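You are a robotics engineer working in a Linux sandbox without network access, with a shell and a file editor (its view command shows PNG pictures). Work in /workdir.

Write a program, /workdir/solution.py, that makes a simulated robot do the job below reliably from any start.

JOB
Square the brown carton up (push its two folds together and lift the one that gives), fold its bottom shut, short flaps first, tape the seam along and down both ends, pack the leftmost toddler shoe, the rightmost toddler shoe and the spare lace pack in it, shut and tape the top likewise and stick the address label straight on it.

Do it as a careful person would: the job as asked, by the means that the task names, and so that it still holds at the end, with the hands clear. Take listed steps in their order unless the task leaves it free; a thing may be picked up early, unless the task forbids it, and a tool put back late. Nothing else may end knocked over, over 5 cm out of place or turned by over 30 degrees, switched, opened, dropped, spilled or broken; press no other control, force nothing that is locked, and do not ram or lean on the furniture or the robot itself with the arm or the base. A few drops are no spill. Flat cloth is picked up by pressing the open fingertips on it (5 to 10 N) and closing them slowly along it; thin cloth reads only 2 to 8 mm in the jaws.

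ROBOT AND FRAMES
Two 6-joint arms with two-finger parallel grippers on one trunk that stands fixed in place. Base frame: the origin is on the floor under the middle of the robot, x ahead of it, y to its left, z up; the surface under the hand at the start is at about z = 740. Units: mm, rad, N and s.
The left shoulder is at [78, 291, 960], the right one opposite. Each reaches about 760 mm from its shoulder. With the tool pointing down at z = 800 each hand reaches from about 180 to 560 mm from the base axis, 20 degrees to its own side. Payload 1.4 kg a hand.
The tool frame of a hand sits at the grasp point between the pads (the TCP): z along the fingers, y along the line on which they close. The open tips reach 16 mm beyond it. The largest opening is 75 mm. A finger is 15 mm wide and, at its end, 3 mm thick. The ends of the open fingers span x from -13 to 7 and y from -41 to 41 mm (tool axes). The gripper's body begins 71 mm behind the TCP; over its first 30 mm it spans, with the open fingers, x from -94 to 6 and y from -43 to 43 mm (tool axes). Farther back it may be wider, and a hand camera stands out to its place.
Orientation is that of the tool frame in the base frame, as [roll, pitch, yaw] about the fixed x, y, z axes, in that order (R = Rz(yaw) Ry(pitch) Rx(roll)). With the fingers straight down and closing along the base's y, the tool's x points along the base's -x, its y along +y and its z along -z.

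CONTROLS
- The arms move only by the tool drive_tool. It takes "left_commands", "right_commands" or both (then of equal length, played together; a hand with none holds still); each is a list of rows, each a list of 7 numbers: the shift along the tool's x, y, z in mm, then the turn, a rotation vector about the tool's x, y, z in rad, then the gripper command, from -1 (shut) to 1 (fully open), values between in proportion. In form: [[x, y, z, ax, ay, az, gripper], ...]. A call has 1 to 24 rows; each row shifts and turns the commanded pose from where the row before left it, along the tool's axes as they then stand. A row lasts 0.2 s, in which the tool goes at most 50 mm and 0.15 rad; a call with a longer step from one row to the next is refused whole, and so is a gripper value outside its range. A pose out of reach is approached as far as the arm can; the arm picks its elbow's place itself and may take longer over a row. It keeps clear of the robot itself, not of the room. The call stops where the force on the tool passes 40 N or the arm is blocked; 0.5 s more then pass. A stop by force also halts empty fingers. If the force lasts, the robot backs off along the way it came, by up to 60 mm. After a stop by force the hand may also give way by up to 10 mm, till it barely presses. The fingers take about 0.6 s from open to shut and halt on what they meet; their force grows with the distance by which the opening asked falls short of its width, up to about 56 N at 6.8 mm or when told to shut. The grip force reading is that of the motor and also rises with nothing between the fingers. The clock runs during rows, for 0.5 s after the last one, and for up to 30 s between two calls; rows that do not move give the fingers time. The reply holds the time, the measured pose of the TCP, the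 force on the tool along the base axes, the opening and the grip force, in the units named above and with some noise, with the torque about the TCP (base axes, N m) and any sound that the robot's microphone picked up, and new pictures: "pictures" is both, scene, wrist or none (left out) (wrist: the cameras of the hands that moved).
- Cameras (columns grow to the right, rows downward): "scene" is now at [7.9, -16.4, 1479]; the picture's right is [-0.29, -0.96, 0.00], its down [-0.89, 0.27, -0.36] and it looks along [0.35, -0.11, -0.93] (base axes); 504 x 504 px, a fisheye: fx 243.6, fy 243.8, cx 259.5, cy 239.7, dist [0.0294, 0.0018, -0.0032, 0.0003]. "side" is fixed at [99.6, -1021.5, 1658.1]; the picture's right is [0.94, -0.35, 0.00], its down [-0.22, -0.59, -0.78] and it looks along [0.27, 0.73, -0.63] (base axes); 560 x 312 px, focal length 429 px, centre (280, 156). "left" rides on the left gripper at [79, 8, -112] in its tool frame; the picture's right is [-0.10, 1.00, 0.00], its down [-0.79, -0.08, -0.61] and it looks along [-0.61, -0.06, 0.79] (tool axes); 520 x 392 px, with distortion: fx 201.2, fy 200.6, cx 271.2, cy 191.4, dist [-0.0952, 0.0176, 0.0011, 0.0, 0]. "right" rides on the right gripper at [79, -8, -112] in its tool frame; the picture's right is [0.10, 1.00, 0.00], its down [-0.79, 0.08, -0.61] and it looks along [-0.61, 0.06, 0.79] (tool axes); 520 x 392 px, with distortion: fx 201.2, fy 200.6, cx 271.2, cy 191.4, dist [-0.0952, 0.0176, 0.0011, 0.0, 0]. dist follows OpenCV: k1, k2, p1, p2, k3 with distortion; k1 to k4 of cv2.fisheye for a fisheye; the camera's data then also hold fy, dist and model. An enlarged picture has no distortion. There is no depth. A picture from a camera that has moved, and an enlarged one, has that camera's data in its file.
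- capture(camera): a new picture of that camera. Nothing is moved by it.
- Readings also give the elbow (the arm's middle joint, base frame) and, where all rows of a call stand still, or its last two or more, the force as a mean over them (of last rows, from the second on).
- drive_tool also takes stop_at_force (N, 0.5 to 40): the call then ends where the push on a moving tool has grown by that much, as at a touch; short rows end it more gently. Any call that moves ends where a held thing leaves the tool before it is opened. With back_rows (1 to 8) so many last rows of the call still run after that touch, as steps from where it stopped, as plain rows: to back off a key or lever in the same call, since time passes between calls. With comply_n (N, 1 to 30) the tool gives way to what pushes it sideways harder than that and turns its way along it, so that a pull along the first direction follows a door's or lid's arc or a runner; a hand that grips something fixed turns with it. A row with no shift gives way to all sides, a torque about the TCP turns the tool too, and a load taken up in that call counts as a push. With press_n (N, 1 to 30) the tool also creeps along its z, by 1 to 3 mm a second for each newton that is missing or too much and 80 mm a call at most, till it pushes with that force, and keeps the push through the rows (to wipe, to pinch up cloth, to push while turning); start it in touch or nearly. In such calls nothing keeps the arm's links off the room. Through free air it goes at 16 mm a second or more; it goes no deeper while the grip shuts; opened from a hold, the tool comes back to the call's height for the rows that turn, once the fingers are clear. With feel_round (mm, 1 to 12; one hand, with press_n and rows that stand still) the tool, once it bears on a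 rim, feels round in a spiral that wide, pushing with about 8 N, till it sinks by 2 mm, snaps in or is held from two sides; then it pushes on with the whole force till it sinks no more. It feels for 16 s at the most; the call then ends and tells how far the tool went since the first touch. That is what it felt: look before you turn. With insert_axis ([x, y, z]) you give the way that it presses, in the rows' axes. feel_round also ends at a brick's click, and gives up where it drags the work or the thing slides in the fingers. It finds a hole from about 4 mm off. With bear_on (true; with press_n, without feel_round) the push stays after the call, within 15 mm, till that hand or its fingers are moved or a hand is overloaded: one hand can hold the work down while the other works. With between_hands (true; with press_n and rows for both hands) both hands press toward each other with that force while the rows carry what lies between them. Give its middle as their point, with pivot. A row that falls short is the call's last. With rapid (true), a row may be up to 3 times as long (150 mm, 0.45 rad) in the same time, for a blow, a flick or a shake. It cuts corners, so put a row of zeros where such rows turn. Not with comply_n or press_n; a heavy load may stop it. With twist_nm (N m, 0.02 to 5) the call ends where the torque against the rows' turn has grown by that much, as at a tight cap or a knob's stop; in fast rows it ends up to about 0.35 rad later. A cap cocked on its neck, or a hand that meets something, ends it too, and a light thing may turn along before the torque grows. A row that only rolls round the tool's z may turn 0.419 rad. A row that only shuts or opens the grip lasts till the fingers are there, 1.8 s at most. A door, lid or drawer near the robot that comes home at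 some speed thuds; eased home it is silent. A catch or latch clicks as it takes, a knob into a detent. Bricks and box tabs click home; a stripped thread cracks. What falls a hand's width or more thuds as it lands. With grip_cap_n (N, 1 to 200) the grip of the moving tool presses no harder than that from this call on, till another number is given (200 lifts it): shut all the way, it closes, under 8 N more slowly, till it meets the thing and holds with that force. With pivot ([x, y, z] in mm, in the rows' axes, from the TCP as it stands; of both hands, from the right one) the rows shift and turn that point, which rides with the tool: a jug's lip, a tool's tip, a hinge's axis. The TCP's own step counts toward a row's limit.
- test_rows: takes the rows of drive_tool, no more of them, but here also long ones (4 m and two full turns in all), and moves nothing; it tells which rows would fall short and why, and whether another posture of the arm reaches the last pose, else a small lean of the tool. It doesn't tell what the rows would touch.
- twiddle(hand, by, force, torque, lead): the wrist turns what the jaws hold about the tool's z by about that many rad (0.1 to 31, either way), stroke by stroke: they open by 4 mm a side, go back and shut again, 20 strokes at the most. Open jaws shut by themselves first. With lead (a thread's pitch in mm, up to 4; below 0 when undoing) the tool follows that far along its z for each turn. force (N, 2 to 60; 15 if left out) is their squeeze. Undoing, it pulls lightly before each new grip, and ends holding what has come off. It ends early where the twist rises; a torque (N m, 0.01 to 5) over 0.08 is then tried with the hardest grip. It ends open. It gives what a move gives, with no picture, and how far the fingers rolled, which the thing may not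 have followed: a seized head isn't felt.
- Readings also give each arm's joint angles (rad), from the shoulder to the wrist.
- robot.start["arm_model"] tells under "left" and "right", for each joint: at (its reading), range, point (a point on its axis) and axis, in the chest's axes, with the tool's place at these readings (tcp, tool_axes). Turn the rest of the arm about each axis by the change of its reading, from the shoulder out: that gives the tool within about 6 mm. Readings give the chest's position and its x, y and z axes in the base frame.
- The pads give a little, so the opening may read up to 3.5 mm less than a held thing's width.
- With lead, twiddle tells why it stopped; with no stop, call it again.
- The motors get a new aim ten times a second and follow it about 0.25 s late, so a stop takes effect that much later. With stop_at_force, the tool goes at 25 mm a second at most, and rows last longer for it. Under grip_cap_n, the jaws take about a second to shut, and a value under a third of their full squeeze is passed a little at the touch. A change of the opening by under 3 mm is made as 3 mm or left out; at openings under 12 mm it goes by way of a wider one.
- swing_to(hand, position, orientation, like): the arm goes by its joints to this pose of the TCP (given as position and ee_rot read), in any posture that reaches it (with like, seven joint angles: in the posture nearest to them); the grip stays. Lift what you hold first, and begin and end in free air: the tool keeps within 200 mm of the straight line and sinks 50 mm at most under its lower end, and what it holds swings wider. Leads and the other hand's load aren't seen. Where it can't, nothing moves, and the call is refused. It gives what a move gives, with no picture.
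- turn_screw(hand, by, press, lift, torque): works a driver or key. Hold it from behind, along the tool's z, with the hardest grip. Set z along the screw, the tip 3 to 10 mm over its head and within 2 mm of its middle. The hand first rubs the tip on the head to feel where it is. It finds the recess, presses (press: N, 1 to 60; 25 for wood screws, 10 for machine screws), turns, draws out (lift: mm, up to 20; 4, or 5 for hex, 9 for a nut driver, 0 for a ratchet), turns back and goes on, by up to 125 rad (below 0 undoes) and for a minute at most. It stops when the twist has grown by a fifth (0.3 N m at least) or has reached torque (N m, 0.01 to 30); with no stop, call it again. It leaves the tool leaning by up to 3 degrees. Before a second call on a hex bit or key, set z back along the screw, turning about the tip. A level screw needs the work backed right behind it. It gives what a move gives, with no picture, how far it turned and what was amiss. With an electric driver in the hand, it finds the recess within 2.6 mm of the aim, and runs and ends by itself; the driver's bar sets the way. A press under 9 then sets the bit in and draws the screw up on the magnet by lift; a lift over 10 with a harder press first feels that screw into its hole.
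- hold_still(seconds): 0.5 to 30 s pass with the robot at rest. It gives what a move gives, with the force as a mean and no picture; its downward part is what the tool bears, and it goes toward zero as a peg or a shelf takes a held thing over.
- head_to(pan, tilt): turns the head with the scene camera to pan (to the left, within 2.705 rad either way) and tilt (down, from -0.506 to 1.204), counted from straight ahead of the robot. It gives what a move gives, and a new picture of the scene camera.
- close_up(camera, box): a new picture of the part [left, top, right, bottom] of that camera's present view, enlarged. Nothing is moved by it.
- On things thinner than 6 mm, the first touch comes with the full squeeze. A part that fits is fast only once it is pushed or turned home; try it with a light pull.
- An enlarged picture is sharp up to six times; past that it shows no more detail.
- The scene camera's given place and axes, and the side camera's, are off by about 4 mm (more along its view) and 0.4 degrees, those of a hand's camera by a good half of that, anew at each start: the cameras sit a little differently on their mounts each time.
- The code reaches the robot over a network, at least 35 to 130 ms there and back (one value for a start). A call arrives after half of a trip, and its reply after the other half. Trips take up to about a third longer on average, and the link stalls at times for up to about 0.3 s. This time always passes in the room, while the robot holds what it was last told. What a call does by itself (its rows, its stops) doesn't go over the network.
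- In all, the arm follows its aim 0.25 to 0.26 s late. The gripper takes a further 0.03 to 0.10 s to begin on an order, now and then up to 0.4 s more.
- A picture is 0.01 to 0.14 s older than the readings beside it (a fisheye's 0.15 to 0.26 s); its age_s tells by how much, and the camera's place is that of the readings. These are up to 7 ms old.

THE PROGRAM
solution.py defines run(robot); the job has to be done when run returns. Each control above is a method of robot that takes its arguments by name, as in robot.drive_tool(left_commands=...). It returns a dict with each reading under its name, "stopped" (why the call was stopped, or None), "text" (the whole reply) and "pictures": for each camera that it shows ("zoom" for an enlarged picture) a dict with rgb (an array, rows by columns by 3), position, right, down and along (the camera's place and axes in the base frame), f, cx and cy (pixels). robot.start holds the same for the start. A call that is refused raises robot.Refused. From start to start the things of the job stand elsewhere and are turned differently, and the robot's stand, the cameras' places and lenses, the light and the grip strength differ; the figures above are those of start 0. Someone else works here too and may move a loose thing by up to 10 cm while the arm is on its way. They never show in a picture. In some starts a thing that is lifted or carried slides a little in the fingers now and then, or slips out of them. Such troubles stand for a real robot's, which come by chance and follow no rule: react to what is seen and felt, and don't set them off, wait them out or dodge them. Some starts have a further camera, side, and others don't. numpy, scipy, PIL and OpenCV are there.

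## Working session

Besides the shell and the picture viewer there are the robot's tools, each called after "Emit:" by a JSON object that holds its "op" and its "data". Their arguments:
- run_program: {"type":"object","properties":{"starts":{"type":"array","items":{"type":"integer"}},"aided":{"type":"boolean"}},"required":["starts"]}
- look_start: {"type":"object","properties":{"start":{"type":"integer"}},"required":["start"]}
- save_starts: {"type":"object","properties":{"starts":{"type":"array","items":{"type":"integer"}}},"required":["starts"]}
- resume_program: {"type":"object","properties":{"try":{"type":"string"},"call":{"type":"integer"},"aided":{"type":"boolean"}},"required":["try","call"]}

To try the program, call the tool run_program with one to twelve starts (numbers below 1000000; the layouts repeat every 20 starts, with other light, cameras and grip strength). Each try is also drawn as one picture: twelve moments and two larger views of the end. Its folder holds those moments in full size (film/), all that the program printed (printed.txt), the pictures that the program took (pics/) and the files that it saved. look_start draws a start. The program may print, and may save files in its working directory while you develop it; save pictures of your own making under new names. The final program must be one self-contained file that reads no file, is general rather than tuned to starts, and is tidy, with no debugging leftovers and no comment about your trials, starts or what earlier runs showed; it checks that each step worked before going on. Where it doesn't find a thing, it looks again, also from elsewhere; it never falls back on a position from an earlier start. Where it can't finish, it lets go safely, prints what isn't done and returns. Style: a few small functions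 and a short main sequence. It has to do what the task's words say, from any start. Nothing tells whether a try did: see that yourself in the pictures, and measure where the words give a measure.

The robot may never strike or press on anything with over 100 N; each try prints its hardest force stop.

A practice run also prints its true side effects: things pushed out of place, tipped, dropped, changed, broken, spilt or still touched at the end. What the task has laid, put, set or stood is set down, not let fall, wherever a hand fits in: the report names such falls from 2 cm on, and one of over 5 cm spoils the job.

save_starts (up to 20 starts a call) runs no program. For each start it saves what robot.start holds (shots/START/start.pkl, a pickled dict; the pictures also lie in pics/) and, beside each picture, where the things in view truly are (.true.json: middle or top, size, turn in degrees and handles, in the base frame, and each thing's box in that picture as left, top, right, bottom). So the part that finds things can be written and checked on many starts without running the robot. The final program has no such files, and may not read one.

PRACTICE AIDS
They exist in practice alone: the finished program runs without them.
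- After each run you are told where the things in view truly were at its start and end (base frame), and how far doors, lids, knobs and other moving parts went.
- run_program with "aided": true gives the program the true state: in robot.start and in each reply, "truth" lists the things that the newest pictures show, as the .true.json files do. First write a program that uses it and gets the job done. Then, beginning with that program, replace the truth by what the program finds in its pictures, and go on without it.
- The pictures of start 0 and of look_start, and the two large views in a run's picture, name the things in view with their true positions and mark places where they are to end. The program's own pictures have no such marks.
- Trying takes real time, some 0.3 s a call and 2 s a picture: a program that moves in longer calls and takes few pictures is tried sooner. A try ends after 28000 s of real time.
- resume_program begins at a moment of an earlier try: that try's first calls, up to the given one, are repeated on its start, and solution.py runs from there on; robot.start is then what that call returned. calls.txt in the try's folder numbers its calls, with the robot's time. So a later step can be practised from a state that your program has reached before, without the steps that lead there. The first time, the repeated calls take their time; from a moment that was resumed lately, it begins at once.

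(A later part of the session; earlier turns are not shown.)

```bash
cd /workdir && cat sol/b_see.py
```

```text
# ---------------------------------------------------------------- shapes
# A shape is a list of convex parts, each given by its points.

ON_SIDE, ON_FLAPS, ON_END, ON_BOTTOM = TABLE + vec(88, 136, 124, 54.5)      # heights of the middle of the carton
TOP = 54.5


def block(x0, x1, y0, y1, z0, z1):
    return grid([x0, x1], [y0, y1], [z0, z1])


def drum(x, y, radius, *heights):
    return np.array([vec(x, y, z) + radius * heading(deg) for z in heights for deg in range(0, 360, 20)])


def on_flap(side, deg, out, along=0, off=0):
    """A point on an upper flap that is folded in by deg, and the flap's outward normal."""
    short = abs(side[0])
    hinge = side * (120 if short else 85) + Z * (46.6 if short else 51)
    normal = side * cos(deg) + Z * sin(deg)
    return hinge + (Z * cos(deg) - side * sin(deg)) * out + vec(-side[1], side[0], 0) * along + normal * off, normal


def carton_shape(height, shear, flaps):
    """The walls, and the left, right, back and front flaps. The x axis runs along the seam, toward the right hand."""
    parts = []
    for side, deg in zip((-X, X, Y, -Y), flaps):
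        along = vec(122 * side[1], 87 * side[0], 0)
        hinge, tip = on_flap(side, 0, 0, 0, 3.5)[0], on_flap(side, deg, 86, 0, 3)[0]
        foot = hinge * [1, 1, 0] - Z * (TOP if height in (ON_END, ON_BOTTOM) else hinge[2] + 86)
        parts += [hinge + grid([-1, 0, 1], [0, 0.5, 1]) @ [along, end - hinge] for end in (foot, tip)]
    parts = np.array(parts) @ np.array([X, heading(90 - shear), Z])
    return parts @ spin(X, -90 * (height == ON_SIDE)) @ spin(Y, 90 * (height == ON_END))


# ---------------------------------------------------------------- pictures

MOUNTING = vec(4, 4, 8, 0.007, 0.007, 0.007)       # about how far off a camera sits, in mm and rad


def above(values, limit, blur):
    """1 well above a limit, -1 well below it."""
    return np.clip((values - limit) / blur, -1, 1)


class Picture:
    """Colours are logarithms, counted from the table's, so that shadows and colour casts drop out."""

    def __init__(self, data):
        self.told = vec(*data["position"]), Rotation.from_matrix(np.c_[data["right"], data["down"], data["along"]])
        self.focus, self.centre = vec(data["f"], data.get("fy", data["f"])), vec(data["cx"], data["cy"]) - 0.5
        self.fisheye, self.dist = data.get("model") == "fisheye", data.get("dist", np.zeros(4))
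        self.logs = 100 * np.log(cv2.GaussianBlur(data["rgb"].astype("float32"), (0, 0), 1) + 1.5)
        self.hidden = np.zeros(self.logs.shape[:2], bool)
        self.remount(np.zeros(6))

    def remount(self, error):
        eye, turn = self.told
        self.eye, self.axes = eye + turn.apply(error[:3]), (turn * Rotation.from_rotvec(error[3:])).as_matrix()

    def ride(self, hand, q, flaws, error):
        """Move a hand's camera from where the joint readings q put it to where it is on an arm with flaws."""
        (read, axes), (tcp, turn) = forward(hand, q)[:2], forward(hand, q, flaws)[:2]
        self.remount(error)
        self.eye, self.axes = tcp + turn @ axes.T @ (self.eye - read), turn @ axes.T @ self.axes

    def hits(self, sights, heights):
        """Where rays, given in the camera's axes, come down to these heights."""
        rays = sights @ self.axes.T
        return self.eye + rays * (heights - self.eye[2]) / rays[:, 2:]

    def table_colour(self, area):
        logs = self.sample(self.logs, area).reshape(-1, 3)
        logs = logs[logs[:, 1] > np.percentile(logs[logs[:, 1] > 0, 1], 80) - 70]
        warm = logs[:, 0] - logs[:, 2]
        level = np.percentile(warm, 25)
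        for _ in range(5):
            level = warm[abs(warm - level) < 4].mean()
        return logs[abs(warm - level) < 4].mean(0)

    def balance(self, table):
        red, green, blue = cv2.split(self.logs - table)
        self.warm, self.red, self.yellow, self.light = red - blue, red - green, green - blue, green

    def pixels(self, points):
        seen = (points - self.eye) @ self.axes
        off = np.linalg.norm(seen[..., :2], axis=-1, keepdims=True) + 1e-9
        r = np.arctan2(off, seen[..., 2:])
        r = r if self.fisheye else np.tan(r.clip(0, 1.3))
        return seen[..., :2] / off * r * (1 + self.dist[0] * r**2 + self.dist[1] * r**4) * self.focus + self.centre

    def sample(self, layer, points):
        return cv2.remap(layer.astype("float32"), self.pixels(points).astype("float32"), None, cv2.INTER_LINEAR)

    def cover(self, shape):
        mask = np.zeros(self.hidden.shape, "uint8")
        for part in shape:
            cv2.fillConvexPoly(mask, cv2.convexHull((self.pixels(part) * 16).astype("int32")), 1, shift=4)
        return mask

    def judge(self, looks):
        """How much each pixel speaks for a thing; what the robot may hide doesn't speak against it."""
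        evidence = looks(self)
        return np.where(self.hidden, evidence.clip(0), evidence).astype("float32")

    def fit(self, looks, shape, start, steps, trust=0):
        """Vary a shape's numbers till it covers what looks like the thing; tell them, and how well it does.
        A step away from the start has to gain more than `trust` pixels."""
        evidence, free = self.judge(looks), np.zeros(len(start))

        def loss(free):
            return trust * free @ free - np.vdot(evidence, self.cover(shape(*start + free * steps)))
        for size in (1, -0.5, 0.2):
            simplex = np.r_[[free], free + size * np.eye(len(free))]
            free = minimize(loss, free, method="Nelder-Mead", options={"initial_simplex": simplex, "xatol": 0.03, "fatol": 50}).x
        mask = self.cover(shape(*start + free * steps))
        inside, rim = evidence[mask > 0], evidence[cv2.dilate(mask, np.ones((21, 21))) > mask]
        return start + free * steps, inside.clip(0).sum() / (abs(inside).sum() + rim.clip(0).sum() + 0.1 * mask.sum() + 1)


def like_carton(p):
    return np.minimum.reduce([above(p.warm, 32, 8), above(p.red, 13, 4), -above(p.warm, 92, 10).clip(0) + 1])


def like_shoe(p):
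    busy = cv2.blur(np.minimum(abs(cv2.Laplacian(p.light, -1, ksize=3)), 20), (15, 15))
    return np.minimum.reduce([above(p.warm, 6, 3), -above(cv2.blur(p.warm, (15, 15)), 36, 6), above(busy, 5, 1)])


def like_pack(p):
    return np.minimum(-above(p.red, -22, 6), above(p.yellow, -15, 5))


def like_label(p):
    return np.minimum(above(p.light - cv2.erode(p.light, np.ones((61, 61))), 110, 20), -above(abs(p.warm - 8), 16, 4))


def like_bright(p):
    blank = cv2.morphologyEx(p.light, cv2.MORPH_CLOSE, np.ones((7, 7)))
    return above(blank - cv2.GaussianBlur(blank, (0, 0), 8), 0, 20)


def like_paper(p):
    return np.minimum(-above(p.warm, 32, 8), above(cv2.morphologyEx(p.light, cv2.MORPH_CLOSE, np.ones((9, 9))), -10, 15))


def like_red(p):
    return above(p.red - p.yellow, 35, 15)


def like_tape(p):
    return np.minimum(above(p.yellow, 47, 8), above(p.red, 30, 6))


# A thing's frame is on the table under its middle, with x along it.
Kind = namedtuple("Kind", "name looks shape period")
FOLD = 205                                   # from the flat carton's middle to either fold
FLAT = Kind("flat carton", like_carton, [block(-FOLD, FOLD, -136, 136, 2, 11)], 180)
SHOE = Kind("shoe", like_shoe, [np.r_[drum(-50, 0, 21, 3, 20), drum(22, 0, 27, 3, 20), drum(52, 0, 19, 8, 25),
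                                      drum(-55, 0, 13, 56), drum(-5, 0, 12, 60)]], 180)
PACK = Kind("lace pack", like_pack, [block(-37.5, 37.5, -22.5, 22.5, 0, 28)], 180)
SHEET = block(-57, 57, -38, 38, 0, 0)
LABEL = Kind("label", like_label, [SHEET + 75 * Z], 180)
STUCK = Kind("stuck label", like_paper, [SHEET + 2 * TOP * Z], 180)
GUN = Kind("tape gun", like_red, [drum(35, 10, 37, 56), block(-153, -25, -28.5, -6.5, 14, 44)], 360)
FEEDER = block(-33, 87, -59, 59, 0, 75)
WHOLE_GUN = [drum(35, 10, 53, -25, 25), GUN.shape[1] - 29 * Z, block(80, 153, -60, -42, -25, 25)]

CELL = 4
MAP = grid(range(-160, 900, CELL), range(-800, 560, CELL), [TABLE]).reshape(265, 340, 3)


def cells(points):
    return ((points - MAP[0, 0])[..., 1::-1] / CELL).round().astype("int32")


def search(picture, kind, allowed):
    """The place on the table where a thing stands out best from what is round it."""
    height = np.concatenate(kind.shape)[:, 2].mean()
    plan, found = picture.sample(picture.judge(kind.looks), MAP + Z * height), []
    half = int(abs(np.concatenate(kind.shape)[:, :2]).max() * 1.2) // CELL + 6
    for deg in range(0, kind.period, 10):
        mask = np.zeros((2 * half + 1,) * 2, "float32")
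        for part in kind.shape:
            cv2.fillConvexPoly(mask, cv2.convexHull(cells(part @ spin(Z, -deg) + MAP[half, half])), 1)
        rim = cv2.dilate(mask, np.ones((9, 9))) - cv2.dilate(mask, np.ones((3, 3)))
        score = cv2.filter2D(plan, -1, mask / mask.sum() - 0.6 * rim / rim.sum()) - 9 * ~allowed
        found.append((score.max(), *MAP.reshape(-1, 3)[score.argmax(), :2], deg))
    return max(found)


def locate(picture, kind, near, within, count=1):
    """The frames of up to so many things of a kind."""
    allowed, found = np.linalg.norm((MAP - near)[..., :2], axis=2) < within, []
    for _ in range(count):
        score, x, y, deg = search(picture, kind, allowed)
        usual = -100 if kind is FLAT else bearing(vec(x, y, 0) - SHOULDER["left"])
        (x, y, deg), match = picture.fit(kind.looks, lambda x, y, deg: [Frame(x, y, TABLE, deg).at(p) for p in kind.shape],
                                         vec(x, y, usual + wrap(deg - usual, kind.period)), vec(10, 10, 6))
        thing = Frame(x, y, TABLE, deg)
        shown = min(np.average(picture.judge(kind.looks) > 0, weights=picture.cover([thing.at(p)]) + 1e-9) for p in kind.shape)
        seen(kind.name, picture, thing, score, match * (shown > 0.33))
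        if score * match > 0.38 and shown > 0.33:
            found.append(thing)
            allowed &= np.linalg.norm(found[-1].local(MAP)[..., :2] / [110, 45], axis=2) > 1
    return found


def fit_carton(picture, guess, flaps, turns=(0,)):
    """A frame for the carton, with its shear, its flaps' angles and how well it matches."""
    height = guess.origin[2]

    def shape(x, y, deg, shear=0, *angles):
        return Frame(x, y, height, deg).at(carton_shape(height, shear, angles or flaps))
    rough = [picture.fit(like_carton, shape, vec(*guess.origin[:2], guess.deg + turn), vec(30, 30, 12)) for turn in turns]
    start = vec(*max(rough, key=lambda fit: fit[1])[0], 0, *flaps)
    fit, match = picture.fit(like_carton, shape, start, vec(6, 6, 3, 5, 12, 12, 12, 12), trust=25)
    box = Frame(*fit[:2], height, wrap(fit[2] + 60, 180) - 60)
    box.shear, box.flaps, box.match = fit[3], fit[4:], match
    seen("carton", picture, box, 1, match)
    return box


def mounting_error(picture):
    """How the head's camera truly sits, from the edges of the plate that the arms stand on."""
    front, side, top = PLATE_CORNER
    points = np.r_[grid([-75, front], range(-410, 411, 20), [top]), grid(range(-65, 156, 6), [-side, side], [top])]
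    points = points[picture.sample(picture.hidden, points[None])[0] == 0]
    outward, offsets = np.where(abs(points[:, 1:2]) == side, Y, X), np.arange(-22, 22, 0.5)
    profiles = picture.sample(np.exp(picture.logs / 100), points[:, None] + outward[:, None] * offsets[:, None])
    contrast = np.linalg.norm(cv2.GaussianBlur(np.gradient(profiles, axis=1), (21, 1), 4), axis=2)
    sights = (points + outward * offsets[contrast.argmax(1), None] - picture.eye) @ picture.axes

    def misfit(error):
        picture.remount(error * MOUNTING)
        return np.r_[((picture.hits(sights, top) - points) * outward).sum(1), 1.5 * error]
    return least_squares(misfit, np.zeros(6), loss="soft_l1").x * MOUNTING


def table_corner(picture, things):
    """The frame of the table's near left corner, with x along the wall. Wall and floor are a little redder than it."""
    plain = cv2.erode(np.uint8((abs(picture.red - 4) < 9) & (picture.light > -100)), np.ones((7, 7)))
    redness, step = np.where(plain, picture.red.clip(-2, 4) + 9, np.nan), np.repeat([[-1.0, 0, 1]], [5, 3, 5], axis=1)
    offsets, found = grid(range(-400, 400, 4), range(-400, 400, 4), [0]).reshape(200, 200, 3), []
    for deg in range(-75, 16):
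        middle = Frame(500, 150, TABLE, deg)
        plan = middle.at(offsets)
        red = picture.sample(redness, plan)
        red[(red < 7) | (plan[..., 0] < 200)] = np.nan
        wall, front = (np.nan_to_num(correlate(red, kernel)) for kernel in (step, -step.T))
        score = (wall - 3)[::-1].cumsum(0)[::-1] + front.cumsum(1)
        for thing in middle.local(things):
            score[(offsets[..., 0] > thing[0] - 25) | (offsets[..., 1] < thing[1] + 25)] = -np.inf
        found.append((score.max(), *plan.reshape(-1, 3)[score.argmax()], deg))
    return Frame(*max(found)[1:])


def flat_edges(picture, flat, within):
    """Points of the flat carton's rim, their outward ways, and the rays in which a picture shows them."""
    rim = np.r_[grid([-FOLD, FOLD], range(-120, 121, 15), [10]), grid(range(-190, 191, 20), [-136, 136], [11])]
    points, outward = flat.at(rim), np.trunc(rim / [FOLD, 136, 99]) @ flat.turn.T
    points[((picture.eye - points) * outward).sum(1) > 0, 2] = TABLE + 3
    offsets, step = np.arange(-within, within), np.repeat([[1, -1]], 9, axis=1) / 18
    profiles = picture.sample(picture.judge(like_carton) * ~picture.hidden, points[:, None] + outward[:, None] * offsets[:, None])
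    contrast = cv2.filter2D(profiles, -1, step)
    sights = (points + outward * (offsets[contrast.argmax(1), None] - 0.5) - picture.eye) @ picture.axes
    return [values[contrast.max(1) > 0.75] for values in (points, outward, sights)]


def arm_flaws(hand, flat, views):
    """An arm's flaws and its camera's mounting error, from (picture, readings) of the flat carton,
    and the part of its rim that fits them."""
    likely, free = vec(1, 1, 0.7, 3, 3, 3, 10, 10, 10, 2.5, 2.5, *MOUNTING * 0.55), np.zeros(17)

    def misfit(free):
        gaps = []
        for (picture, q), (points, outward, sights) in zip(views, edges):
            picture.ride(hand, q, *np.split(free * likely, [11]))
            gaps += [*((picture.hits(sights, points[:, 2:]) - points) * outward).sum(1)]
        return np.r_[np.arcsinh(np.array(gaps) / 1.5), 2 * free]
    for within in (75, 35, 20):
        edges = [flat_edges(picture, flat, within) for picture, _ in views]
        free = least_squares(misfit, free, ftol=1e-4).x
    return *np.split(free * likely, [11]), np.mean(abs(misfit(free)) < 1.7)


class Eyes:
    def __init__(self, arms):
        self.arms = arms
        self.turn_head(0)
        self.table = self.head.table_colour(MAP[105:205, 90:240])
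        self.errors = {"scene": mounting_error(self.head), "left": np.zeros(6), "right": np.zeros(6)}
        self.turn_head(-0.25)
        self.tables = {hand: [] for hand in SIDE}
        self.corner = self.leaflet = self.clear = self.box = self.flaps = None
        self.places = {}        # where the things of each kind were last seen

    def turn_head(self, pan):
        self.head = Picture(self.arms.call("head_to", pan=pan, tilt=1.15)["pictures"]["scene"])
        self.head.hidden = self.head.cover(self.robot_shape()[1:]) > 0

    def robot_shape(self):
        parts, girth = [block(-75, 170, -435, 435, 810, 860)], drum(0, 0, 50, -35, 35)
        for arm in (self.arms.left, self.arms.right):
            joints = forward(arm.hand, arm.angles, arm.flaws)[2]
            chain = [joints[0] - 70 * Z, *joints[1:5], arm.place(-25 * Z), arm.place(HAND_CORNERS[0]), joints[4]]
            parts += [np.r_[one + girth, other + girth] for one, other in zip(chain, chain[1:])]
        return parts

    def look(self, point, half):
        u, v = self.head.pixels(point).clip(half, len(self.head.logs) - half).astype(int).tolist()
        reply = self.arms.call("close_up", camera="scene", box=[u - half, v - half, u + half, v + half])
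        picture = Picture(reply["pictures"]["zoom"])
        picture.remount(self.errors["scene"])
        picture.balance(self.table)
        picture.hidden = picture.cover(self.robot_shape()) > 0
        return picture

    def find(self, kind, near, within, count=1):
        """Things of a kind, as the head sees them."""
        return locate(self.look(near, int(min(45 + within / 5, 125))), kind, near, within, count)

    def peek(self, hand, near):
        picture = Picture(self.arms.call("capture", camera=hand)["pictures"][hand])
        picture.ride(hand, self.arms[hand].angles, self.arms[hand].flaws, self.errors[hand])
        self.tables[hand].append(picture.table_colour(near * [1, 1, 0] + patch(-150, 300, -300, 300, TABLE)[None]))
        picture.balance(np.median(self.tables[hand], axis=0))
        picture.hidden = picture.light < -90
        return picture

    def carton_from(self, hand):
        """The carton's frame as a hand that is close to it sees it."""
        box, picture = self.box, self.peek(hand, self.box.origin)
        shape = carton_shape(box.origin[2], box.shear, box.flaps)
        by, match = picture.fit(like_carton, lambda *by: box.moved(*by).at(shape), NIL, vec(6, 6, 6), trust=25)
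        seen("near", picture, by, 1, match)
        if match < 0.66 or np.linalg.norm(by) > 35:
            raise Trouble("the carton isn't where it was")
        return box.moved(*by)

    def label_from(self, hand, label):
        """The frame of the label on its feeder as a hand that is close to it sees it."""
        picture, place = self.peek(hand, label.origin), vec(*label.origin, label.deg)
        picture.hidden[:] = False
        for _ in range(3):
            place, match = picture.fit(like_bright, lambda *at: [Frame(*at).at(SHEET)], place, vec(8, 8, 8, 2), trust=10)
        print("   label from", label.local(place[:3]).round(), round(place[3] - label.deg, 1), round(match, 2))
        if match < 0.55 or label.apart(Frame(*place)) > 45:
            raise Trouble("the label isn't where it was")
        return Frame(*place)

    def survey(self):
        """Find where the table ends and where the leaflet stands."""
        things = np.array([thing.origin for kind in (SHOE, PACK, LABEL) for thing in self.places[kind.name]])
        self.corner = table_corner(self.look(vec(480, 100, TABLE), 115), things)
        print("   corner", *self.corner.origin.round(), self.corner.deg)
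        WALLS[:] = [self.corner]
        picture = self.look(vec(580, -330, TABLE), 120)
        paper = (abs(picture.warm - 13) < 9) & (picture.light > 0) & ~picture.hidden
        self.leaflet = cv2.blur(picture.sample(paper, MAP), (9, 9)) > 0.42
        self.chart()

    def chart(self):
        """Map how far each place of the table is from the leaflet and the things."""
        taken = self.leaflet.astype("uint8")
        for kind, shape in ((SHOE, SHOE.shape), (PACK, PACK.shape), (LABEL, [FEEDER]), (GUN, WHOLE_GUN)):
            for part in (thing.at(part) for thing in self.places[kind.name] for part in shape):
                cv2.fillConvexPoly(taken, cv2.convexHull(cells(part)), 1)
        self.clear = CELL * (cv2.distanceTransform(1 - taken, cv2.DIST_L2, 5) - cv2.distanceTransform(taken, cv2.DIST_L2, 5))

    def room(self, points):
        columns, rows = cells(points).T
        return self.clear[rows, columns].min()

    def support(self, points):
        """How far points are from the table's front edge."""
        return self.corner.local(points)[..., 0].min()

    def carton(self, flaps=None):
        """The squared carton's frame."""
        self.flaps = flaps or self.flaps
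        for half, turns in ((95, [0]), (130, [-35, 0, 35])):
            box = fit_carton(self.look(self.box.origin + 30 * Z, half), self.box, self.flaps, turns)
            if box.match > 0.66:
                self.box = box
                return box
        raise Trouble("the carton isn't as it should be")

    def roller(self):
        """Where the roller of the gun in the right hand is."""
        arm = self.arms.right

        def place(points, along, across, deg):
            return arm.tcp + (in_hand(points + vec(along, 0, across)) @ spin(Y, deg)) @ arm.turn.T
        picture = self.look(arm.place(in_hand(NIL)), 80)
        picture.hidden &= picture.warm < 12
        slip, match = picture.fit(lambda p: np.maximum(like_red(p), like_tape(p)), lambda *e: [place(p, *e) for p in WHOLE_GUN],
                                  NIL, vec(6, 6, 3), trust=40)
        seen("roller", picture, place(ROLLER, *slip), 1, match)
        if match < 0.45:
            raise Trouble("the tape gun isn't in the hand as it should be")
        return place(ROLLER, *slip)

    def tape_on(self, points):
        """The part of these points of the carton that has tape on it."""
        picture = self.look(self.box.at(points).mean(0), 65)
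        tape = picture.sample(like_tape(picture), self.box.at(points)[None]) > 0
        print("   tape", "".join(".#"[int(t)] for t in tape[0, ::2]) if 0 < tape.mean() < 1 else tape.mean())
        return tape.mean()


def seen(*what):
    pass
```

```bash
cd /workdir && cat sol/c_flat.py sol/f_pack.py sol/h_run.py
```

```text
# ---------------------------------------------------------------- the flat carton

UPRIGHT = tool(-Z, -Y)
FLAT_AREA = patch(-FOLD, FOLD, -136, 136)
FOLD_HANDS = patch(-FOLD - 92, -FOLD, 0, 80), patch(FOLD, FOLD + 34, -15, 40)      # the room that they need
VIEWS = {       # places of a hand's camera, and the side of the hand that it is on
    "left": [(240, 50, 1000, -120), (330, 150, 1000, 150), (420, 150, 1000, 90), (420, -50, 1000, 30),
             (240, -150, 1060, 0), (330, 150, 1000, 30), (240, -50, 1000, 120)],
    "right": [(500, -250, 1000, 60), (240, -350, 1060, 30), (240, -350, 1000, 120), (240, -50, 1000, 150),
              (240, -50, 1060, -30), (240, -350, 1060, -60), (420, -350, 1000, -90)]}


def at_rest(hand, swing=0):
    out = heading(swing)
    return Goal(SHOULDER[hand] + (175 + abs(swing)) * out + 70 * Z, tool(slant(out, 10), -out))


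REST = {"left": at_rest("left"), "right": at_rest("right", -65)}


def rest_hands(arms, hands=SIDE):
    """Hands up, and out of the head's view."""
    rest = {hand: REST[hand] for hand in hands if np.linalg.norm(arms[hand].place() - REST[hand].point) > 30}
    low = {hand: Z * (930 - arms[hand].place()[2]) for hand in rest if arms[hand].place()[2] < 920}
    if low:
        arms.shift(30, **low)
    if rest:
        arms.travel(rest)
    arms.regain()


def look_for(arms, eyes, kind, count=1):
    """Things of a kind: seen by the head, or else by a hand's camera from several sides."""
    hand = "right" if kind is GUN else "left"
    middle, within = (vec(280, -480, TABLE), 380) if kind is GUN else (vec(450, -20, TABLE), 500)
    found = eyes.find(kind, middle, within, count)
    for swing in (-65, -30, 0, -90) if kind is GUN else (-30, 30, 0):
        if len(found) == count:
            break
        arms.travel({hand: at_rest(hand, swing)})
        found = eyes.find(kind, middle, within, count)
        if len(found) < count:
            found = locate(eyes.peek(hand, arms[hand].tcp * [1, 1, 0] + vec(*100 * heading(swing)[:2], TABLE)), kind, middle, within, count)
    if len(found) < count:
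        raise Trouble(f"the {kind.name} can't be found")
    eyes.places[kind.name] = sorted(found, key=lambda thing: -thing.origin[1])
    return eyes.places[kind.name][0]


def look_round(arms, eyes):
    rest_hands(arms)
    for kind, count in ((SHOE, 2), (PACK, 1), (LABEL, 1), (GUN, 1)):
        look_for(arms, eyes, kind, count)
    eyes.survey()


def calibrate(arms, eyes, hand):
    """Learn where a hand truly is by its readings, from its views of the flat carton."""
    rest_hands(arms)
    arm, flat, views = arms[hand], look_for(arms, eyes, FLAT), []
    for *eye, side in VIEWS[hand]:
        turn = tool(vec(360, -170, TABLE) - eye, heading(side)) @ spin(Y, 22)
        arms.move({hand: Goal(vec(*eye), turn, 75, NIL, HAND_CORNERS[0])}, speed=45, wait=2)
        views.append((eyes.peek(hand, flat.origin), arm.angles))
    arms.move({hand: REST[hand]}, speed=45)
    flaws, error, fitting = arm_flaws(hand, flat, views)
    print("  ", hand, *flaws.round(1), "%.2f" % fitting)
    if fitting < 0.5 or flat.apart(look_for(arms, eyes, FLAT)) > 8:
        raise Trouble(f"the views of the {hand} hand don't agree")
    arm.flaws, eyes.errors[hand] = flaws, error


def squaring_spot(eyes, flat):
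    """Where the flat carton, square to the robot, and the hands at its folds have room."""
    def cost(spot):
        rooms = (*[eyes.room(spot.at(area)) for area in (FLAT_AREA, *FOLD_HANDS)], spot.origin[0] - 302,
                 eyes.support(spot.at(vec(-FOLD - 15, 0, 0))) + 5,
                 min(eyes.room(flat.toward(spot, part).at(FLAT_AREA)) for part in np.linspace(0.15, 1, 7)))
        return flat.apart(spot) + sum(max(0, 20 - room)**2 for room in rooms) / 2
    return min((Frame(x, y, TABLE, -90) for x, y in grid(range(316, 401, 8), range(-330, -60, 8))), key=cost)


def slide_flat(arms, flat, end):
    """Press a fingertip of each hand on the flat carton, far apart, and take it along."""
    places = patch(-FOLD + 25, FOLD - 25, -110, 110, 10)
    places = places[np.minimum(flat.at(places), end.at(places))[:, 0] > 280]
    across = flat.toward(end, 0.5).at(places)[:, 1]

    def tips(part, up, press=0, drag=0):
        step = {}
        for hand, k in SIDE.items():
            point = places[np.argmax(k * across)] + up * Z
            way = flat.toward(end, part + 0.1).at(point) - flat.toward(end, part - 0.1).at(point)
            push = drag * way / (np.linalg.norm(way) + 1) - Z * press
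            step[hand] = Goal(flat.toward(end, part).at(point), tool(slant(X, 4), -X), 0, push)
        return step
    arms.travel(tips(0, 90))
    arms.settle(tips(0, 15))
    arms.move(tips(0, 0), tips(0, 0, 5), speed=6, wait=1)
    arms.move(*[tips(part, 0, 5, 3.5) for part in np.linspace(0.2, 1, 5)], speed=10, wait=2)
    arms.move(tips(1, 0), tips(1, 30), speed=10)


def lay_out(arms, eyes):
    """Bring the flat carton to where there is room to square it up."""
    spot = None
    for _ in range(7):
        rest_hands(arms)
        flat = look_for(arms, eyes, FLAT)
        spot = spot or squaring_spot(eyes, flat)
        if flat.apart(spot) < 20 and flat.at(FLAT_AREA)[:, 0].min() > 170:
            return flat
        slide_flat(arms, flat, flat.toward(spot, 1 / np.ceil(flat.apart(spot) / 130)))
    raise Trouble("the flat carton doesn't come free")


def fold_stop(flat, point, lean, push=NIL):
    """The left fingertip as a stop at the left fold."""
    return flat.goal(point, tool(slant(X, lean), -Y), 0, push, 16 * Z)


def clamp_folds(arms, flat):
    """Set a fingertip on the table beside each fold, and push the carton against the left one."""
    def tips(up, press, gap=25, push=0):
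        return {"left": fold_stop(flat, vec(-FOLD - 15, 0, up), 37, push * X - press * Z),
                "right": flat.goal(vec(FOLD - 2 + gap, 0, up + 16), UPRIGHT, 0, -push * X - press * Z * 0.7, NIL)}
    arms.travel(tips(100, 0))
    arms.settle(tips(15, 0))
    arms.move(tips(0, 0), tips(0, 3.5), speed=5, wait=1)
    arms.move(tips(0, 3.5, -29), tips(0, 3.5, -23, 9), speed=5, wait=2)
    if abs(span(arms) - 2 * FOLD + 3) > 20:
        raise Trouble("the fingertips aren't at the folds")
    return flat.moved(-23, 0, 0)


def span(arms):
    return np.linalg.norm(arms.left.place(16 * Z) - arms.right.place(16 * Z))


def square_up(arms, eyes):
    """Push the folds together, lift the right one over its dead point and bend the creases well past square."""
    flat = clamp_folds(arms, lay_out(arms, eyes))
    stop, start, width = flat.local(arms.left.place(16 * Z)), flat.local(arms.right.tcp), span(arms)

    def corner(deg, slid):
        return start + vec(170 * (cos(deg) - 1) + slid - 5, 0, 170 * sin(deg) - 2)

    def hold(deg, slid, push):
        return fold_stop(flat, stop + (vec(slid, 0, 6) if slid else 0), np.clip(deg - 60, 37, 52), push * X - Z * (0 if slid else 2))

    def lift(deg, slid, push, jaw=0):
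        below = 14 + 0.3 * np.clip(deg - 25, 0, 30)
        point = corner(deg, slid) + vec(1 + 0.28 * below + jaw / 2, 0, 16 - below)
        return {"left": hold(deg, slid, push),
                "right": flat.goal(point, UPRIGHT, jaw, -push * unit(corner(deg, 0) - stop - 13 * Z), NIL)}

    def fork(deg, push, slid=70, out=0, drag=0):
        turn = tool(slant(X, deg / 2 - 90), -Y)
        depth = 25 * cos(deg / 2) / sin(deg / 2) - 16 - out
        return {"right": flat.goal(corner(deg, slid) + turn[:, 2] * depth, turn, 50, turn[:, 2] * push - X * drag, NIL)}
    for most in (16.5, 18.5, 20.5, 23):
        arms.move(lift(8, 0, 12), lift(8, 0, most), speed=6, wait=7)
        arms.move(lift(15, 0, 12), lift(25, 0, 8), lift(40, 0, 5), speed=6)
        print("   span", most, span(arms) - width)
        if span(arms) < width - 10:
            break
    if not 10 < width - span(arms) < 42:
        arms.move(lift(0, 0, 5), speed=6)
        raise Trouble("the carton doesn't open")
    arms.move(*[lift(deg, 0, push) for deg, push in ((60, 3), (80, 2))], speed=8)
    arms.move(lift(80, 1, 1), lift(80, 70, 1), lift(90, 70, 1, 25), lift(100, 70, 1, 50), speed=10, wait=1)
    leaning = tool(slant(X, -40), -Y)
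    arms.move({"right": flat.goal(corner(100, 70) + vec(6, 0, 6), leaning, 50, NIL, vec(0, 25, 16))}, speed=8, wait=1)
    arms.move(*[{**fork(deg, 2), "left": hold(deg, 70, 2)} for deg in (100, 113)], speed=8, wait=1)
    arms.shift(12, left=flat.turn @ vec(-130, 0, 200))
    slid = 70 - np.clip(-258 - flat.origin[1], 0, 80)
    arms.move(fork(125, 3), fork(135, 3), fork(143, 3), speed=8, wait=10)
    arms.move(fork(136, 2, slid, drag=min(2, (70 - slid) / 10)), speed=8, wait=2)
    arms.move(*[fork(deg, 0, slid, out) for deg, out in ((130, 0), (115, 0), (100, 5), (90, 15), (90, 60))], speed=8)
    rest_hands(arms)
    eyes.box = flat.moved(slid - 85, 0, ON_SIDE - TABLE)
    if abs(eyes.carton(OPEN).shear) > 20:
        raise Trouble("the carton doesn't stay square")


# ---------------------------------------------------------------- packing

Grasp = namedtuple("Grasp", "height squeeze tilts end")
GRASPS = {SHOE.name: Grasp(30, 25, (28, 36, 44), vec(-40, 0, 12)), PACK.name: Grasp(23, 16, (40, 44, 25, 14, 4), vec(-22, 0, 0))}
FLOOR = -46.5


def at_thing(thing, kind, tilt, up=0, jaw=None):
    return {"left": thing.goal(Z * (GRASPS[kind.name].height + up), aslant(tilt, 0, 180), jaw, NIL, NIL)}


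def best_tilt(kind, source, *later):
    """The tilt of the left hand that suits a thing's place best, and its later ones too, and how far the hand is off it."""
    def fault(tilt):
        first, *others = (lean("left", at_thing(place, kind, tilt)["left"]) for place in (source, *later))
        return max(3, first, max(others, default=0) / 3)
    tilt = min(GRASPS[kind.name].tilts, key=fault)
    return tilt, fault(tilt)


def take(arms, eyes, kind, tilt, off=NIL):
    """Grip the leftmost thing of a kind, so far off its middle."""
    def above(thing, up):
        return at_thing(thing.moved(*off - tilt * X), kind, tilt, 72 + up, 75)
    thing = come_over(arms, eyes, "left", kind, above)
    arms.move(at_thing(thing.moved(*off), kind, tilt), speed=10, trim=2)
    if not 30 < arms.grip("left", 0, GRASPS[kind.name].squeeze) < 58:
        raise Trouble(f"the left hand missed the {kind.name}")
    return unit((SHOULDER["left"] - thing.origin) * [1, 1, 0])


def fetch(arms, eyes, kind):
    """Take a far thing by its near end and draw it into reach."""
    nearer = take(arms, eyes, kind, 48, GRASPS[kind.name].end)
    arms.shift(10, left=45 * nearer + 6 * Z)
    arms.shift(6, left=-6 * Z)
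    arms.grip("left", 70)
    arms.shift(20, left=30 * nearer + 90 * Z)
    rest_hands(arms)
    look_for(arms, eyes, kind, len(eyes.places[kind.name]))


def pack(arms, eyes, kind, x, y, up=0):
    """Lower a thing through the middle of the opening, then aside and against the right wall."""
    box = eyes.carton()
    for _ in range(3):
        if best_tilt(kind, eyes.places[kind.name][0])[1] > 12:
            fetch(arms, eyes, kind)
    tilt = best_tilt(kind, eyes.places[kind.name][0], box.moved(x, y, FLOOR + up), box.moved(x, 0, FLOOR + 150))[0]
    nearer = take(arms, eyes, kind, tilt)
    arms.left.load, arms.left.source = (NIL, 0.8), arms.left.goal
    arms.shift(15, left=70 * Z)
    arms.shift(25, left=145 * Z + 70 * nearer)

    def at(x, y, up):
        return at_thing(box.moved(x, y, FLOOR), kind, tilt, up)
    arms.travel(at(25, 0, 205), 30)
    arms.settle(at(25, 0, 200))
    arms.move(at(25, 0, 165), at(x, 0, 150), at(x, 0, 74), at(x + 6, y, 72), speed=10, trim=2)
    arms.move(at(x + 6, y, up - 3), speed=8, wait=1, trim=2)
    if arms.left.opening < 20 or arms.left.miss()[2] < -22:
        raise Trouble(f"the {kind.name} hasn't gone into the carton")
    log("pack", tilt, arms.left.opening, arms.left.miss())
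    arms.left.load, arms.left.source = (NIL, 0), None
    arms.grip("left", arms.left.opening + 14)
    eyes.places[kind.name].pop(0)
    eyes.chart()
    arms.move(at(x, y, 60), at(x, 0, 85), at(x, 0, 200), speed=15)
    rest_hands(arms)
    spy("packed")


# ---------------------------------------------------------------- the job

STEPS = [
    ("find the things", look_round),
    ("calibrate the left arm", calibrate, "left"),
    ("calibrate the right arm", calibrate, "right"),
    ("square the carton up", square_up),
    ("stand it bottom up", stand_up),
    ("fold the left bottom flap", fold_left_flap),
    ("fold the right bottom flap", fold_right_flap),
    ("fold the back bottom flap", roll_flap, Y),
    ("fold the front bottom flap", roll_flap, -Y),
    ("tape the bottom", tape),
    ("turn the carton on its end", turn_on_end),
    ("turn it on its bottom", turn_on_bottom),
    ("pack the leftmost shoe", pack, SHOE, 45, 36),
    ("pack the rightmost shoe", pack, SHOE, 45, -36),
    ("pack the lace pack", pack, PACK, 72, 0, 42),
    ("fold the left top flap", fold_left_flap),
    ("fold the right top flap", fold_right_flap),
    ("fold the back top flap", roll_flap, Y, True),
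    ("fold the front top flap", roll_flap, -Y),
    ("tape the top", tape),
    ("stick the label on", stick_label),
    ("press the label down", press_label),
]


def let_go(arms):
    """Put back what is carried, let go of the rest and draw the hands away."""
    for arm in (arms.left, arms.right):
        arm.goal = Goal(arm.place(), arm.turn)
        if arm.source and arm.opening > 12 > arm.jaw:
            arms.shift(15, **{arm.hand: Z * max(0, TABLE + 250 - arm.tcp[2])})
            put_back(arms, arm.hand)
        else:
            arm.load = NIL, 0
            arms.shift(10, **{arm.hand: NIL})
            arms.grip(arm.hand, min(75, arm.opening + 25))
            arms.shift(15, **{arm.hand: 20 * Z - 50 * arm.turn[:, 2]})
            rest_hands(arms, [arm.hand])
    rest_hands(arms)


def attempt(arms, eyes, step, *arguments):
    for tries_left in (2, 1, 0):
        try:
            return step(arms, eyes, *arguments)
        except Trouble as trouble:
            print("Trouble:", trouble)
            spy("box")
            for _ in range(3):
                with suppress(Trouble):
                    let_go(arms)
                    break
            if not tries_left:
                raise


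def run(robot):
    arms = Arms(robot)
    eyes = Eyes(arms)
    for done, (_, *step) in enumerate(STEPS):
        try:
            attempt(arms, eyes, *step)
        except Trouble:
            print("Not done:", "; ".join(name for name, *_ in STEPS[done:]))
            return
    print("The carton is packed, taped and labelled.")
```

```bash
cd /workdir && cat sol/d_box.py
```

```text
# ---------------------------------------------------------------- turning the carton
# A carton's frame is at the middle of its walls, with x along the seam toward the right hand.

OPEN, AJAR, SHUT = (0, 0, 0, 0), (90, 90, 45, 45), (90, 90, 90, 90)       # the upper flaps' angles
STATIONS = [(430, -180, -48), (445, -140, -45), (410, -210, -51), (455, -105, -41), (390, -235, -55),
            (375, -255, -58), (415, -150, -48), (425, -85, -44)]      # where both arms reach all round the carton, best first
LOW_STATIONS = [(460, -190, -56), (425, -200, -64), (400, -240, -66), (495, -115, -52), (400, -165, -72),
                (365, -265, -72), (520, -100, -41)]   # where a level hand at the top flaps clears the robot


def station(eyes, z, spots=STATIONS):
    """Where the carton has room to be folded and taped."""
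    def room(spot):
        lane = patch(-200, 240 if z == ON_BOTTOM else 215, -40, 40)
        return min(eyes.room(spot.at(patch(-124, 124, -89, 89))) - 25, eyes.room(spot.at(lane)), 25)
    return max((Frame(x, y, z, deg) for x, y, deg in spots), key=room)


def packing_spot(eyes):
    def room(spot):
        corners = spot.at(patch(-124, 124, -89, 89))
        return min(eyes.room(corners), corners[:, 0].min() - 140, eyes.support(corners) + 65, 65)
    return max((station(eyes, ON_FLAPS).moved(-70, -aside, ON_BOTTOM - ON_FLAPS) for aside in (0, 15, 30, 45, 60)), key=room)


def turn_on_end(arms, eyes):
    """Lift the carton between two finger pads near its upper left edge, so that it swings a quarter turn."""
    box, spot = eyes.carton(SHUT), station(eyes, ON_END).moved(22, -5, 0)
    start, end = box.moved(-98, 0, 20), spot.moved(20, 0, 96)
    turns = {"left": spin(Y, -60) @ tool(slant(-Y, 54), -X), "right": tool(slant(Y, 52), -X)}

    def axle(part, height=None, push=7.5, gap=0):
        frame = start.toward(end, part)
        up = TABLE + height - frame.origin[2] if height else 0
        return {hand: frame.goal(vec(0, k * (88 + gap), up), turns[hand], 75, push * vec(0, -k, 0.08), vec(-3, 37.5 * k, 16))
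                for hand, k in SIDE.items()}
    arms.travel(axle(0, 280, 0, 40))
    arms.settle(axle(0, None, 0, 20))
    arms.move(axle(0, None, 0), axle(0), speed=6, wait=2)
    spy("turn")
    arms.move(axle(0.2, 205), axle(0.3, 245), axle(0.5, 284), speed=8, wait=6)
    spy("turn")
    arms.move(axle(0.6, 258), axle(1), speed=6, wait=2)
    spy("turn")
    arms.move(axle(1, None, 0), axle(1, None, 0, 10), axle(1, 245, 0, 25), speed=8)
    arms.move(axle(1, 290, 0, 40))
    rest_hands(arms)
    eyes.box = spot
    eyes.carton(OPEN)
    if eyes.tape_on(patch(-120, -60, -8, 8, 124)) > 0.5:
        eyes.box = station(eyes, ON_FLAPS)
        raise Trouble("the carton hasn't swung round")


def turn_on_bottom(arms, eyes):
    """Take the carton by its uppermost flap, turn its opening up and set it down where it is to be packed."""
    box, spot = eyes.carton(), packing_spot(eyes)

    def hold(frame, tipped, up, back=0, jaw=0):
        tip, turn = spin(Y, tipped - 90), tool(slant(Y, 48), -Y)
        height = TABLE + TOP * sin(tipped) + 124 * cos(tipped) + up
        return {"right": Frame(*frame.origin[:2], height, frame.deg).goal(
            tip @ (on_flap(X, 0, 64, off=1.75)[0] - turn[:, 2] * back), tip @ turn, jaw, NIL, NIL)}
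    arms.travel(hold(box, 0, 45, 75, 66))
    arms.settle(hold(box, 0, 0, 65, 66))
    arms.move(hold(box, 0, 0, 0, 66), speed=8, trim=3)
    if not 1.2 < arms.grip("right", 0) < 9:
        raise Trouble("the right hand missed the flap")
    spy("turn")
    arms.right.load = NIL, 0.7
    arms.move(*[hold(box.toward(spot, tipped / 90), tipped, 14) for tipped in range(0, 91, 15)], speed=14)
    arms.right.load = NIL, 0
    arms.move(hold(spot, 90, -4), speed=6, wait=1)
    spy("turn")
    arms.grip("right", 50)
    arms.move(hold(spot, 90, 70, jaw=50), speed=15)
    rest_hands(arms)
    eyes.box = spot
    eyes.carton()


def stand_up(arms, eyes):
    """Take the lying carton by its upper bottom flap, turn its bottom up and stand it on its station."""
    tube, spot = eyes.carton(), station(eyes, ON_FLAPS)

    def hold(frame, tipped, flare, up, back=0, jaw=0):
        tip, inward = spin(X, -tipped), vec(0, cos(flare), -sin(flare))
        fingers = inward * cos(54) + X * sin(54)
        height = TABLE + 136 * sin(tipped) + 88 * cos(tipped) + up
        return {"left": Frame(*frame.origin[:2], height, frame.deg).goal(
            tip @ (vec(-48, -113, 86) - fingers * back), tip @ tool(fingers, inward), jaw, NIL, NIL)}
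    arms.travel(hold(tube, 0, 35, 55, 70, 62))
    arms.settle(hold(tube, 0, 35, -18, 70, 62))
    arms.move(hold(tube, 0, 35, 2, -3, 62), speed=8, trim=3)
    arms.move(hold(tube, 0, 35, 14), speed=8, wait=3)
    if not 1.2 < arms.left.opening < 9:
        raise Trouble("the left hand missed the flap")
    arms.left.load = NIL, 1.1
    clear = tube.moved(0, 25, 0)
    arms.move(*[hold(clear, tipped, 8, 22) for tipped in (18, 30)], speed=15)
    arms.move(*[hold(clear.toward(spot, part), tipped, 8, 22)
                for tipped, part in ((45, 0), (60, 0.1), (75, 0.3), (90, 0.6), (90, 1))], speed=15)
    arms.left.load = NIL, 0
    arms.move(hold(spot, 90, 6, -6), speed=6, wait=1)
    arms.grip("left", 62)
    arms.move(hold(spot, 90, 6, 100, jaw=62), speed=15)
    rest_hands(arms)
    eyes.box = spot
    eyes.carton()


# ---------------------------------------------------------------- flaps

TO_SQUARE, PAST_SQUARE = [-24, 0, 16, 35, 55, 75, 90], [108, 126, 144, 158]


def aslant(along, across, camera):
    """A tool that points down, by so many degrees along the seam and across it."""
    return tool(vec(sin(along) / cos(along), sin(across) / cos(across), -1), heading(camera))


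def creasing(deg):
    return np.interp(deg, [0, 14, 160], [0, 4.6, 6])


# A folder tells for each angle of a short flap: the hand, the flap's side, the tool's axes, the place along
# the flap and the force.

def left_folder(deg):
    return "left", -X, aslant(np.interp(deg, [0, 90, 130, 158], [42, 40, 28, 15]), 0, 180), 0, creasing(deg)


def right_folder(deg):
    knots = [5, -12, -20, -8], [28, 24, 22, 12], [-75, -62, -52, -55]
    return "right", X, aslant(*[np.interp(deg, [0, 90, 130, 158], k) for k in knots]), 0, creasing(deg)


def keeper(deg):
    return "right", X, aslant(4, 0, -147), -42, max(0, deg - 45) / 10


def folding(arms, box, folders, deg, push=1, up=0):
    """A hand that folds nothing holds the carton where it is, against the other's push."""
    step = {}
    for hand, side, turn, along, force in (folder(deg) for folder in folders):
        point, normal = on_flap(side, deg, 66, along, 6.5)
        step[hand] = box.goal(point + up * Z, turn, 0, -normal * push * force)
        against = -(step[hand].push + push * arms[hand].trim) * [1, 1, 0]
    return {hand: step.get(hand) or arms[hand].goal._replace(push=against) for hand in SIDE}


def fold(arms, box, folders, stops):
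    arms.travel(folding(arms, box, folders, stops[0] - 4, 0, 60))
    arms.settle(folding(arms, box, folders, stops[0], 0), within=4)
    for last, deg in zip(stops, stops[1:]):
        arms.move(*[folding(arms, box, folders, d) for d in ((last + deg) / 2, deg)], speed=10, trim=6, wait=8 * (deg > 155))
        for _ in range(3):
            if deg < 60 and max(np.linalg.norm(arms[hand].miss()) for hand in SIDE) > 7:
                arms.move(folding(arms, box, folders, deg), speed=10, trim=6)
        log("fold", deg, *[(h[0], (arms[h].miss() @ box.turn).round(), ((arms[h].goal.push + arms[h].trim) @ box.turn).round(1)) for h in SIDE])
    spy("box")


def let_spring(arms, box, folders, deg):
    steps = [folding(arms, box, folders, d, 0) for d in range(deg - 20, 20, -20)]
    arms.move(*steps, folding(arms, box, folders, 30, 0, 55), speed=15)


def wall_stop(box, gap=0, up=0):
    """The left hand's open fingertips against the left wall."""
    return {"left": box.goal(vec(-127 - gap, 0, 25 + up), aslant(42, 0, 180), 66)}


def pinch(box, up=-6, jaw=None, push=NIL):
    """The right hand at the right flap."""
    turn = tool(slant(Y, 35), -Y)
    return {"right": box.goal(on_flap(X, 0, 72, off=1.75)[0] - turn[:, 2] * up, turn, jaw, push, NIL)}


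def lead(arms, box, spot):
    """Take the open carton by its right flap and slide it to a spot."""
    arms.travel(pinch(box, 80, 60))
    arms.settle(pinch(box, 50))
    arms.move(pinch(box), speed=12, wait=1, trim=3)
    if not 1.2 < arms.grip("right", 0) < 9:
        raise Trouble("the right hand missed the flap")
    arms.move(*[pinch(box.toward(spot, part)) for part in np.linspace(0.2, 1, 5)], speed=10, wait=1)


def let_go_of_flap(arms, box):
    arms.grip("right", 50)
    arms.move(pinch(box, 70), speed=15)


def wedge_square(arms, box, spot):
    """With the right flap held, draw the walls square and fold the left flap in, where it keeps them so."""
    def wedge(frame, deg, force, up=0):
        point, normal = on_flap(-X, deg, 70, -25, 3.5)
        return {"left": frame.goal(point + up * Z, tool(slant(X, 24), Y), 40, -normal * force, vec(-3, -20, 16)),
                **pinch(spot, push=normal * force * [1, 1, 0])}
    arms.travel(wedge(box, -15, 0, 70))
    arms.settle({"left": wedge(box, -15, 0, 35)["left"]})
    arms.move(wedge(box, -15, 0), wedge(box, 0, 0), wedge(box, 10, 2), wedge(spot, 14, 2), wedge(spot, 30, 3),
              wedge(spot, 52, 4), speed=8)
    arms.move(wedge(spot, 30, 0), wedge(spot, 10, 0), wedge(spot, 10, 0, 50), speed=15)


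def fold_left_flap(arms, eyes):
    spot = station(eyes, eyes.box.origin[2])
    lead(arms, eyes.carton(), spot)
    eyes.box = spot
    if spot.origin[2] == ON_FLAPS:
        wedge_square(arms, eyes.carton(), spot)
    box = eyes.carton()
    fold(arms, box, [left_folder], TO_SQUARE + PAST_SQUARE)
    let_spring(arms, box, [left_folder], 158)
    let_go_of_flap(arms, box)


def fold_right_flap(arms, eyes):
    box = eyes.carton((90, 0, 0, 0))
    arms.travel(wall_stop(box, 35, 135))
    arms.settle(wall_stop(box, 25))
    arms.move(wall_stop(box), speed=8)
    fold(arms, box, [right_folder], TO_SQUARE + [96])
    let_spring(arms, box, [right_folder], 96)
    arms.move(wall_stop(box, 30), wall_stop(box, 35, 135))
    if box.origin[2] == ON_FLAPS:
        fold(arms, box, [left_folder, right_folder], [35, 65, 90] + PAST_SQUARE)
        let_spring(arms, box, [left_folder, right_folder], 158)
    rest_hands(arms)
    eyes.flaps = (90, 70, 0, 0)


def flap_end(box, side, deg, back=0, jaw=None, press=0):
    """The level left hand at the left end of a long flap."""
    point, hinge = (on_flap(side, deg, out, 0, 1.75)[0] for out in (67, 0))
    turn = tool(X + 0.18 * unit(hinge - point) - 0.1 * Z * (box.origin[2] < 850), hinge - point)
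    return {"left": box.goal(point - 104 * X - back * turn[:, 2], turn, jaw, -press * Z, NIL)}


def steer(arms, eyes, side, deg, spots):
    """Take a long flap by its end and slide the carton to its station. Tell where that is by the hand's readings."""
    held, spot = eyes.carton(), station(eyes, eyes.box.origin[2], spots)
    arms.travel(flap_end(held.moved(0, 0, 45), side, deg, 70, 56))
    arms.settle(flap_end(held, side, deg, 55))
    arms.move(flap_end(held, side, deg), speed=10, wait=1, trim=3)
    if not 1.2 < arms.grip("left", 0) < 9:
        raise Trouble("the left hand missed the flap")
    for _ in range(3):
        box, last = eyes.carton(), held
        if box.apart(spot) < 12:
            break
        held = Frame(*spot.at(box.local(held.origin)), held.deg + spot.deg - box.deg)
        arms.move(*[flap_end(last.toward(held, part), side, deg) for part in (0.3, 0.7, 1)], speed=10, wait=1)
    return held


def let_go_of_end(arms, held, side, deg):
    arms.grip("left", 36)
    arms.move(flap_end(held, side, deg, 55), flap_end(held.moved(0, 0, 45), side, deg, 70), speed=15)


def roll_flap(arms, eyes, side, keep=False):
    """The light carton would tip under a push, so the hand turns the flap while it bears down.
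    With keep, the right flap is held down meanwhile: over the goods it can't be bent far enough to stay so."""
    held = steer(arms, eyes, side, 0, LOW_STATIONS if eyes.box.origin[2] == ON_BOTTOM else STATIONS)
    if keep:
        fold(arms, eyes.box, [keeper], TO_SQUARE[3:] + [97])
    arms.move(*[flap_end(held, side, deg, press=6) for deg in (0, 15, 30, 45, 60, 75, 89)], speed=8, wait=12)
    spy("box")
    log("roll", arms.left.miss() @ held.turn, arms.left.opening)
    if keep:
        arms.shift(right=130 * Z)
    arms.move(flap_end(held, side, 65, press=4), flap_end(held, side, 46), speed=10)
    let_go_of_end(arms, held, side, 46)
    rest_hands(arms)
    eyes.flaps = AJAR if side[1] < 0 else (90, 90, 45, 0)


def straddle(box, up, press=0):
    """The left hand's open fingertips on both long flaps."""
    return {"left": box.goal(vec(-65, 0, TOP + up), tool(slant(X, 28 + up / 8), -X), 72, -press * Z, vec(4, 0, 16))}


def hold_shut(arms, eyes):
    box = eyes.carton()
    arms.move(straddle(box, 95), speed=40)
    arms.settle(straddle(box, 76))
    box = eyes.carton_from("left")
    arms.settle(straddle(box, 68))
    for up, press in ((45, 2), (30, 8), (12, 14), (0, 18), (0, 20)):
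        arms.move(straddle(box, up, press), speed=6, trim=5)
    if eyes.carton(SHUT).flaps[2:].min() < 75 or abs(arms.left.miss()[2]) > 15:
        raise Trouble("the long flaps aren't held shut")


def spy(tag):
    pass


def log(*words):
    print(*words, file=open("log.txt", "a"))
```

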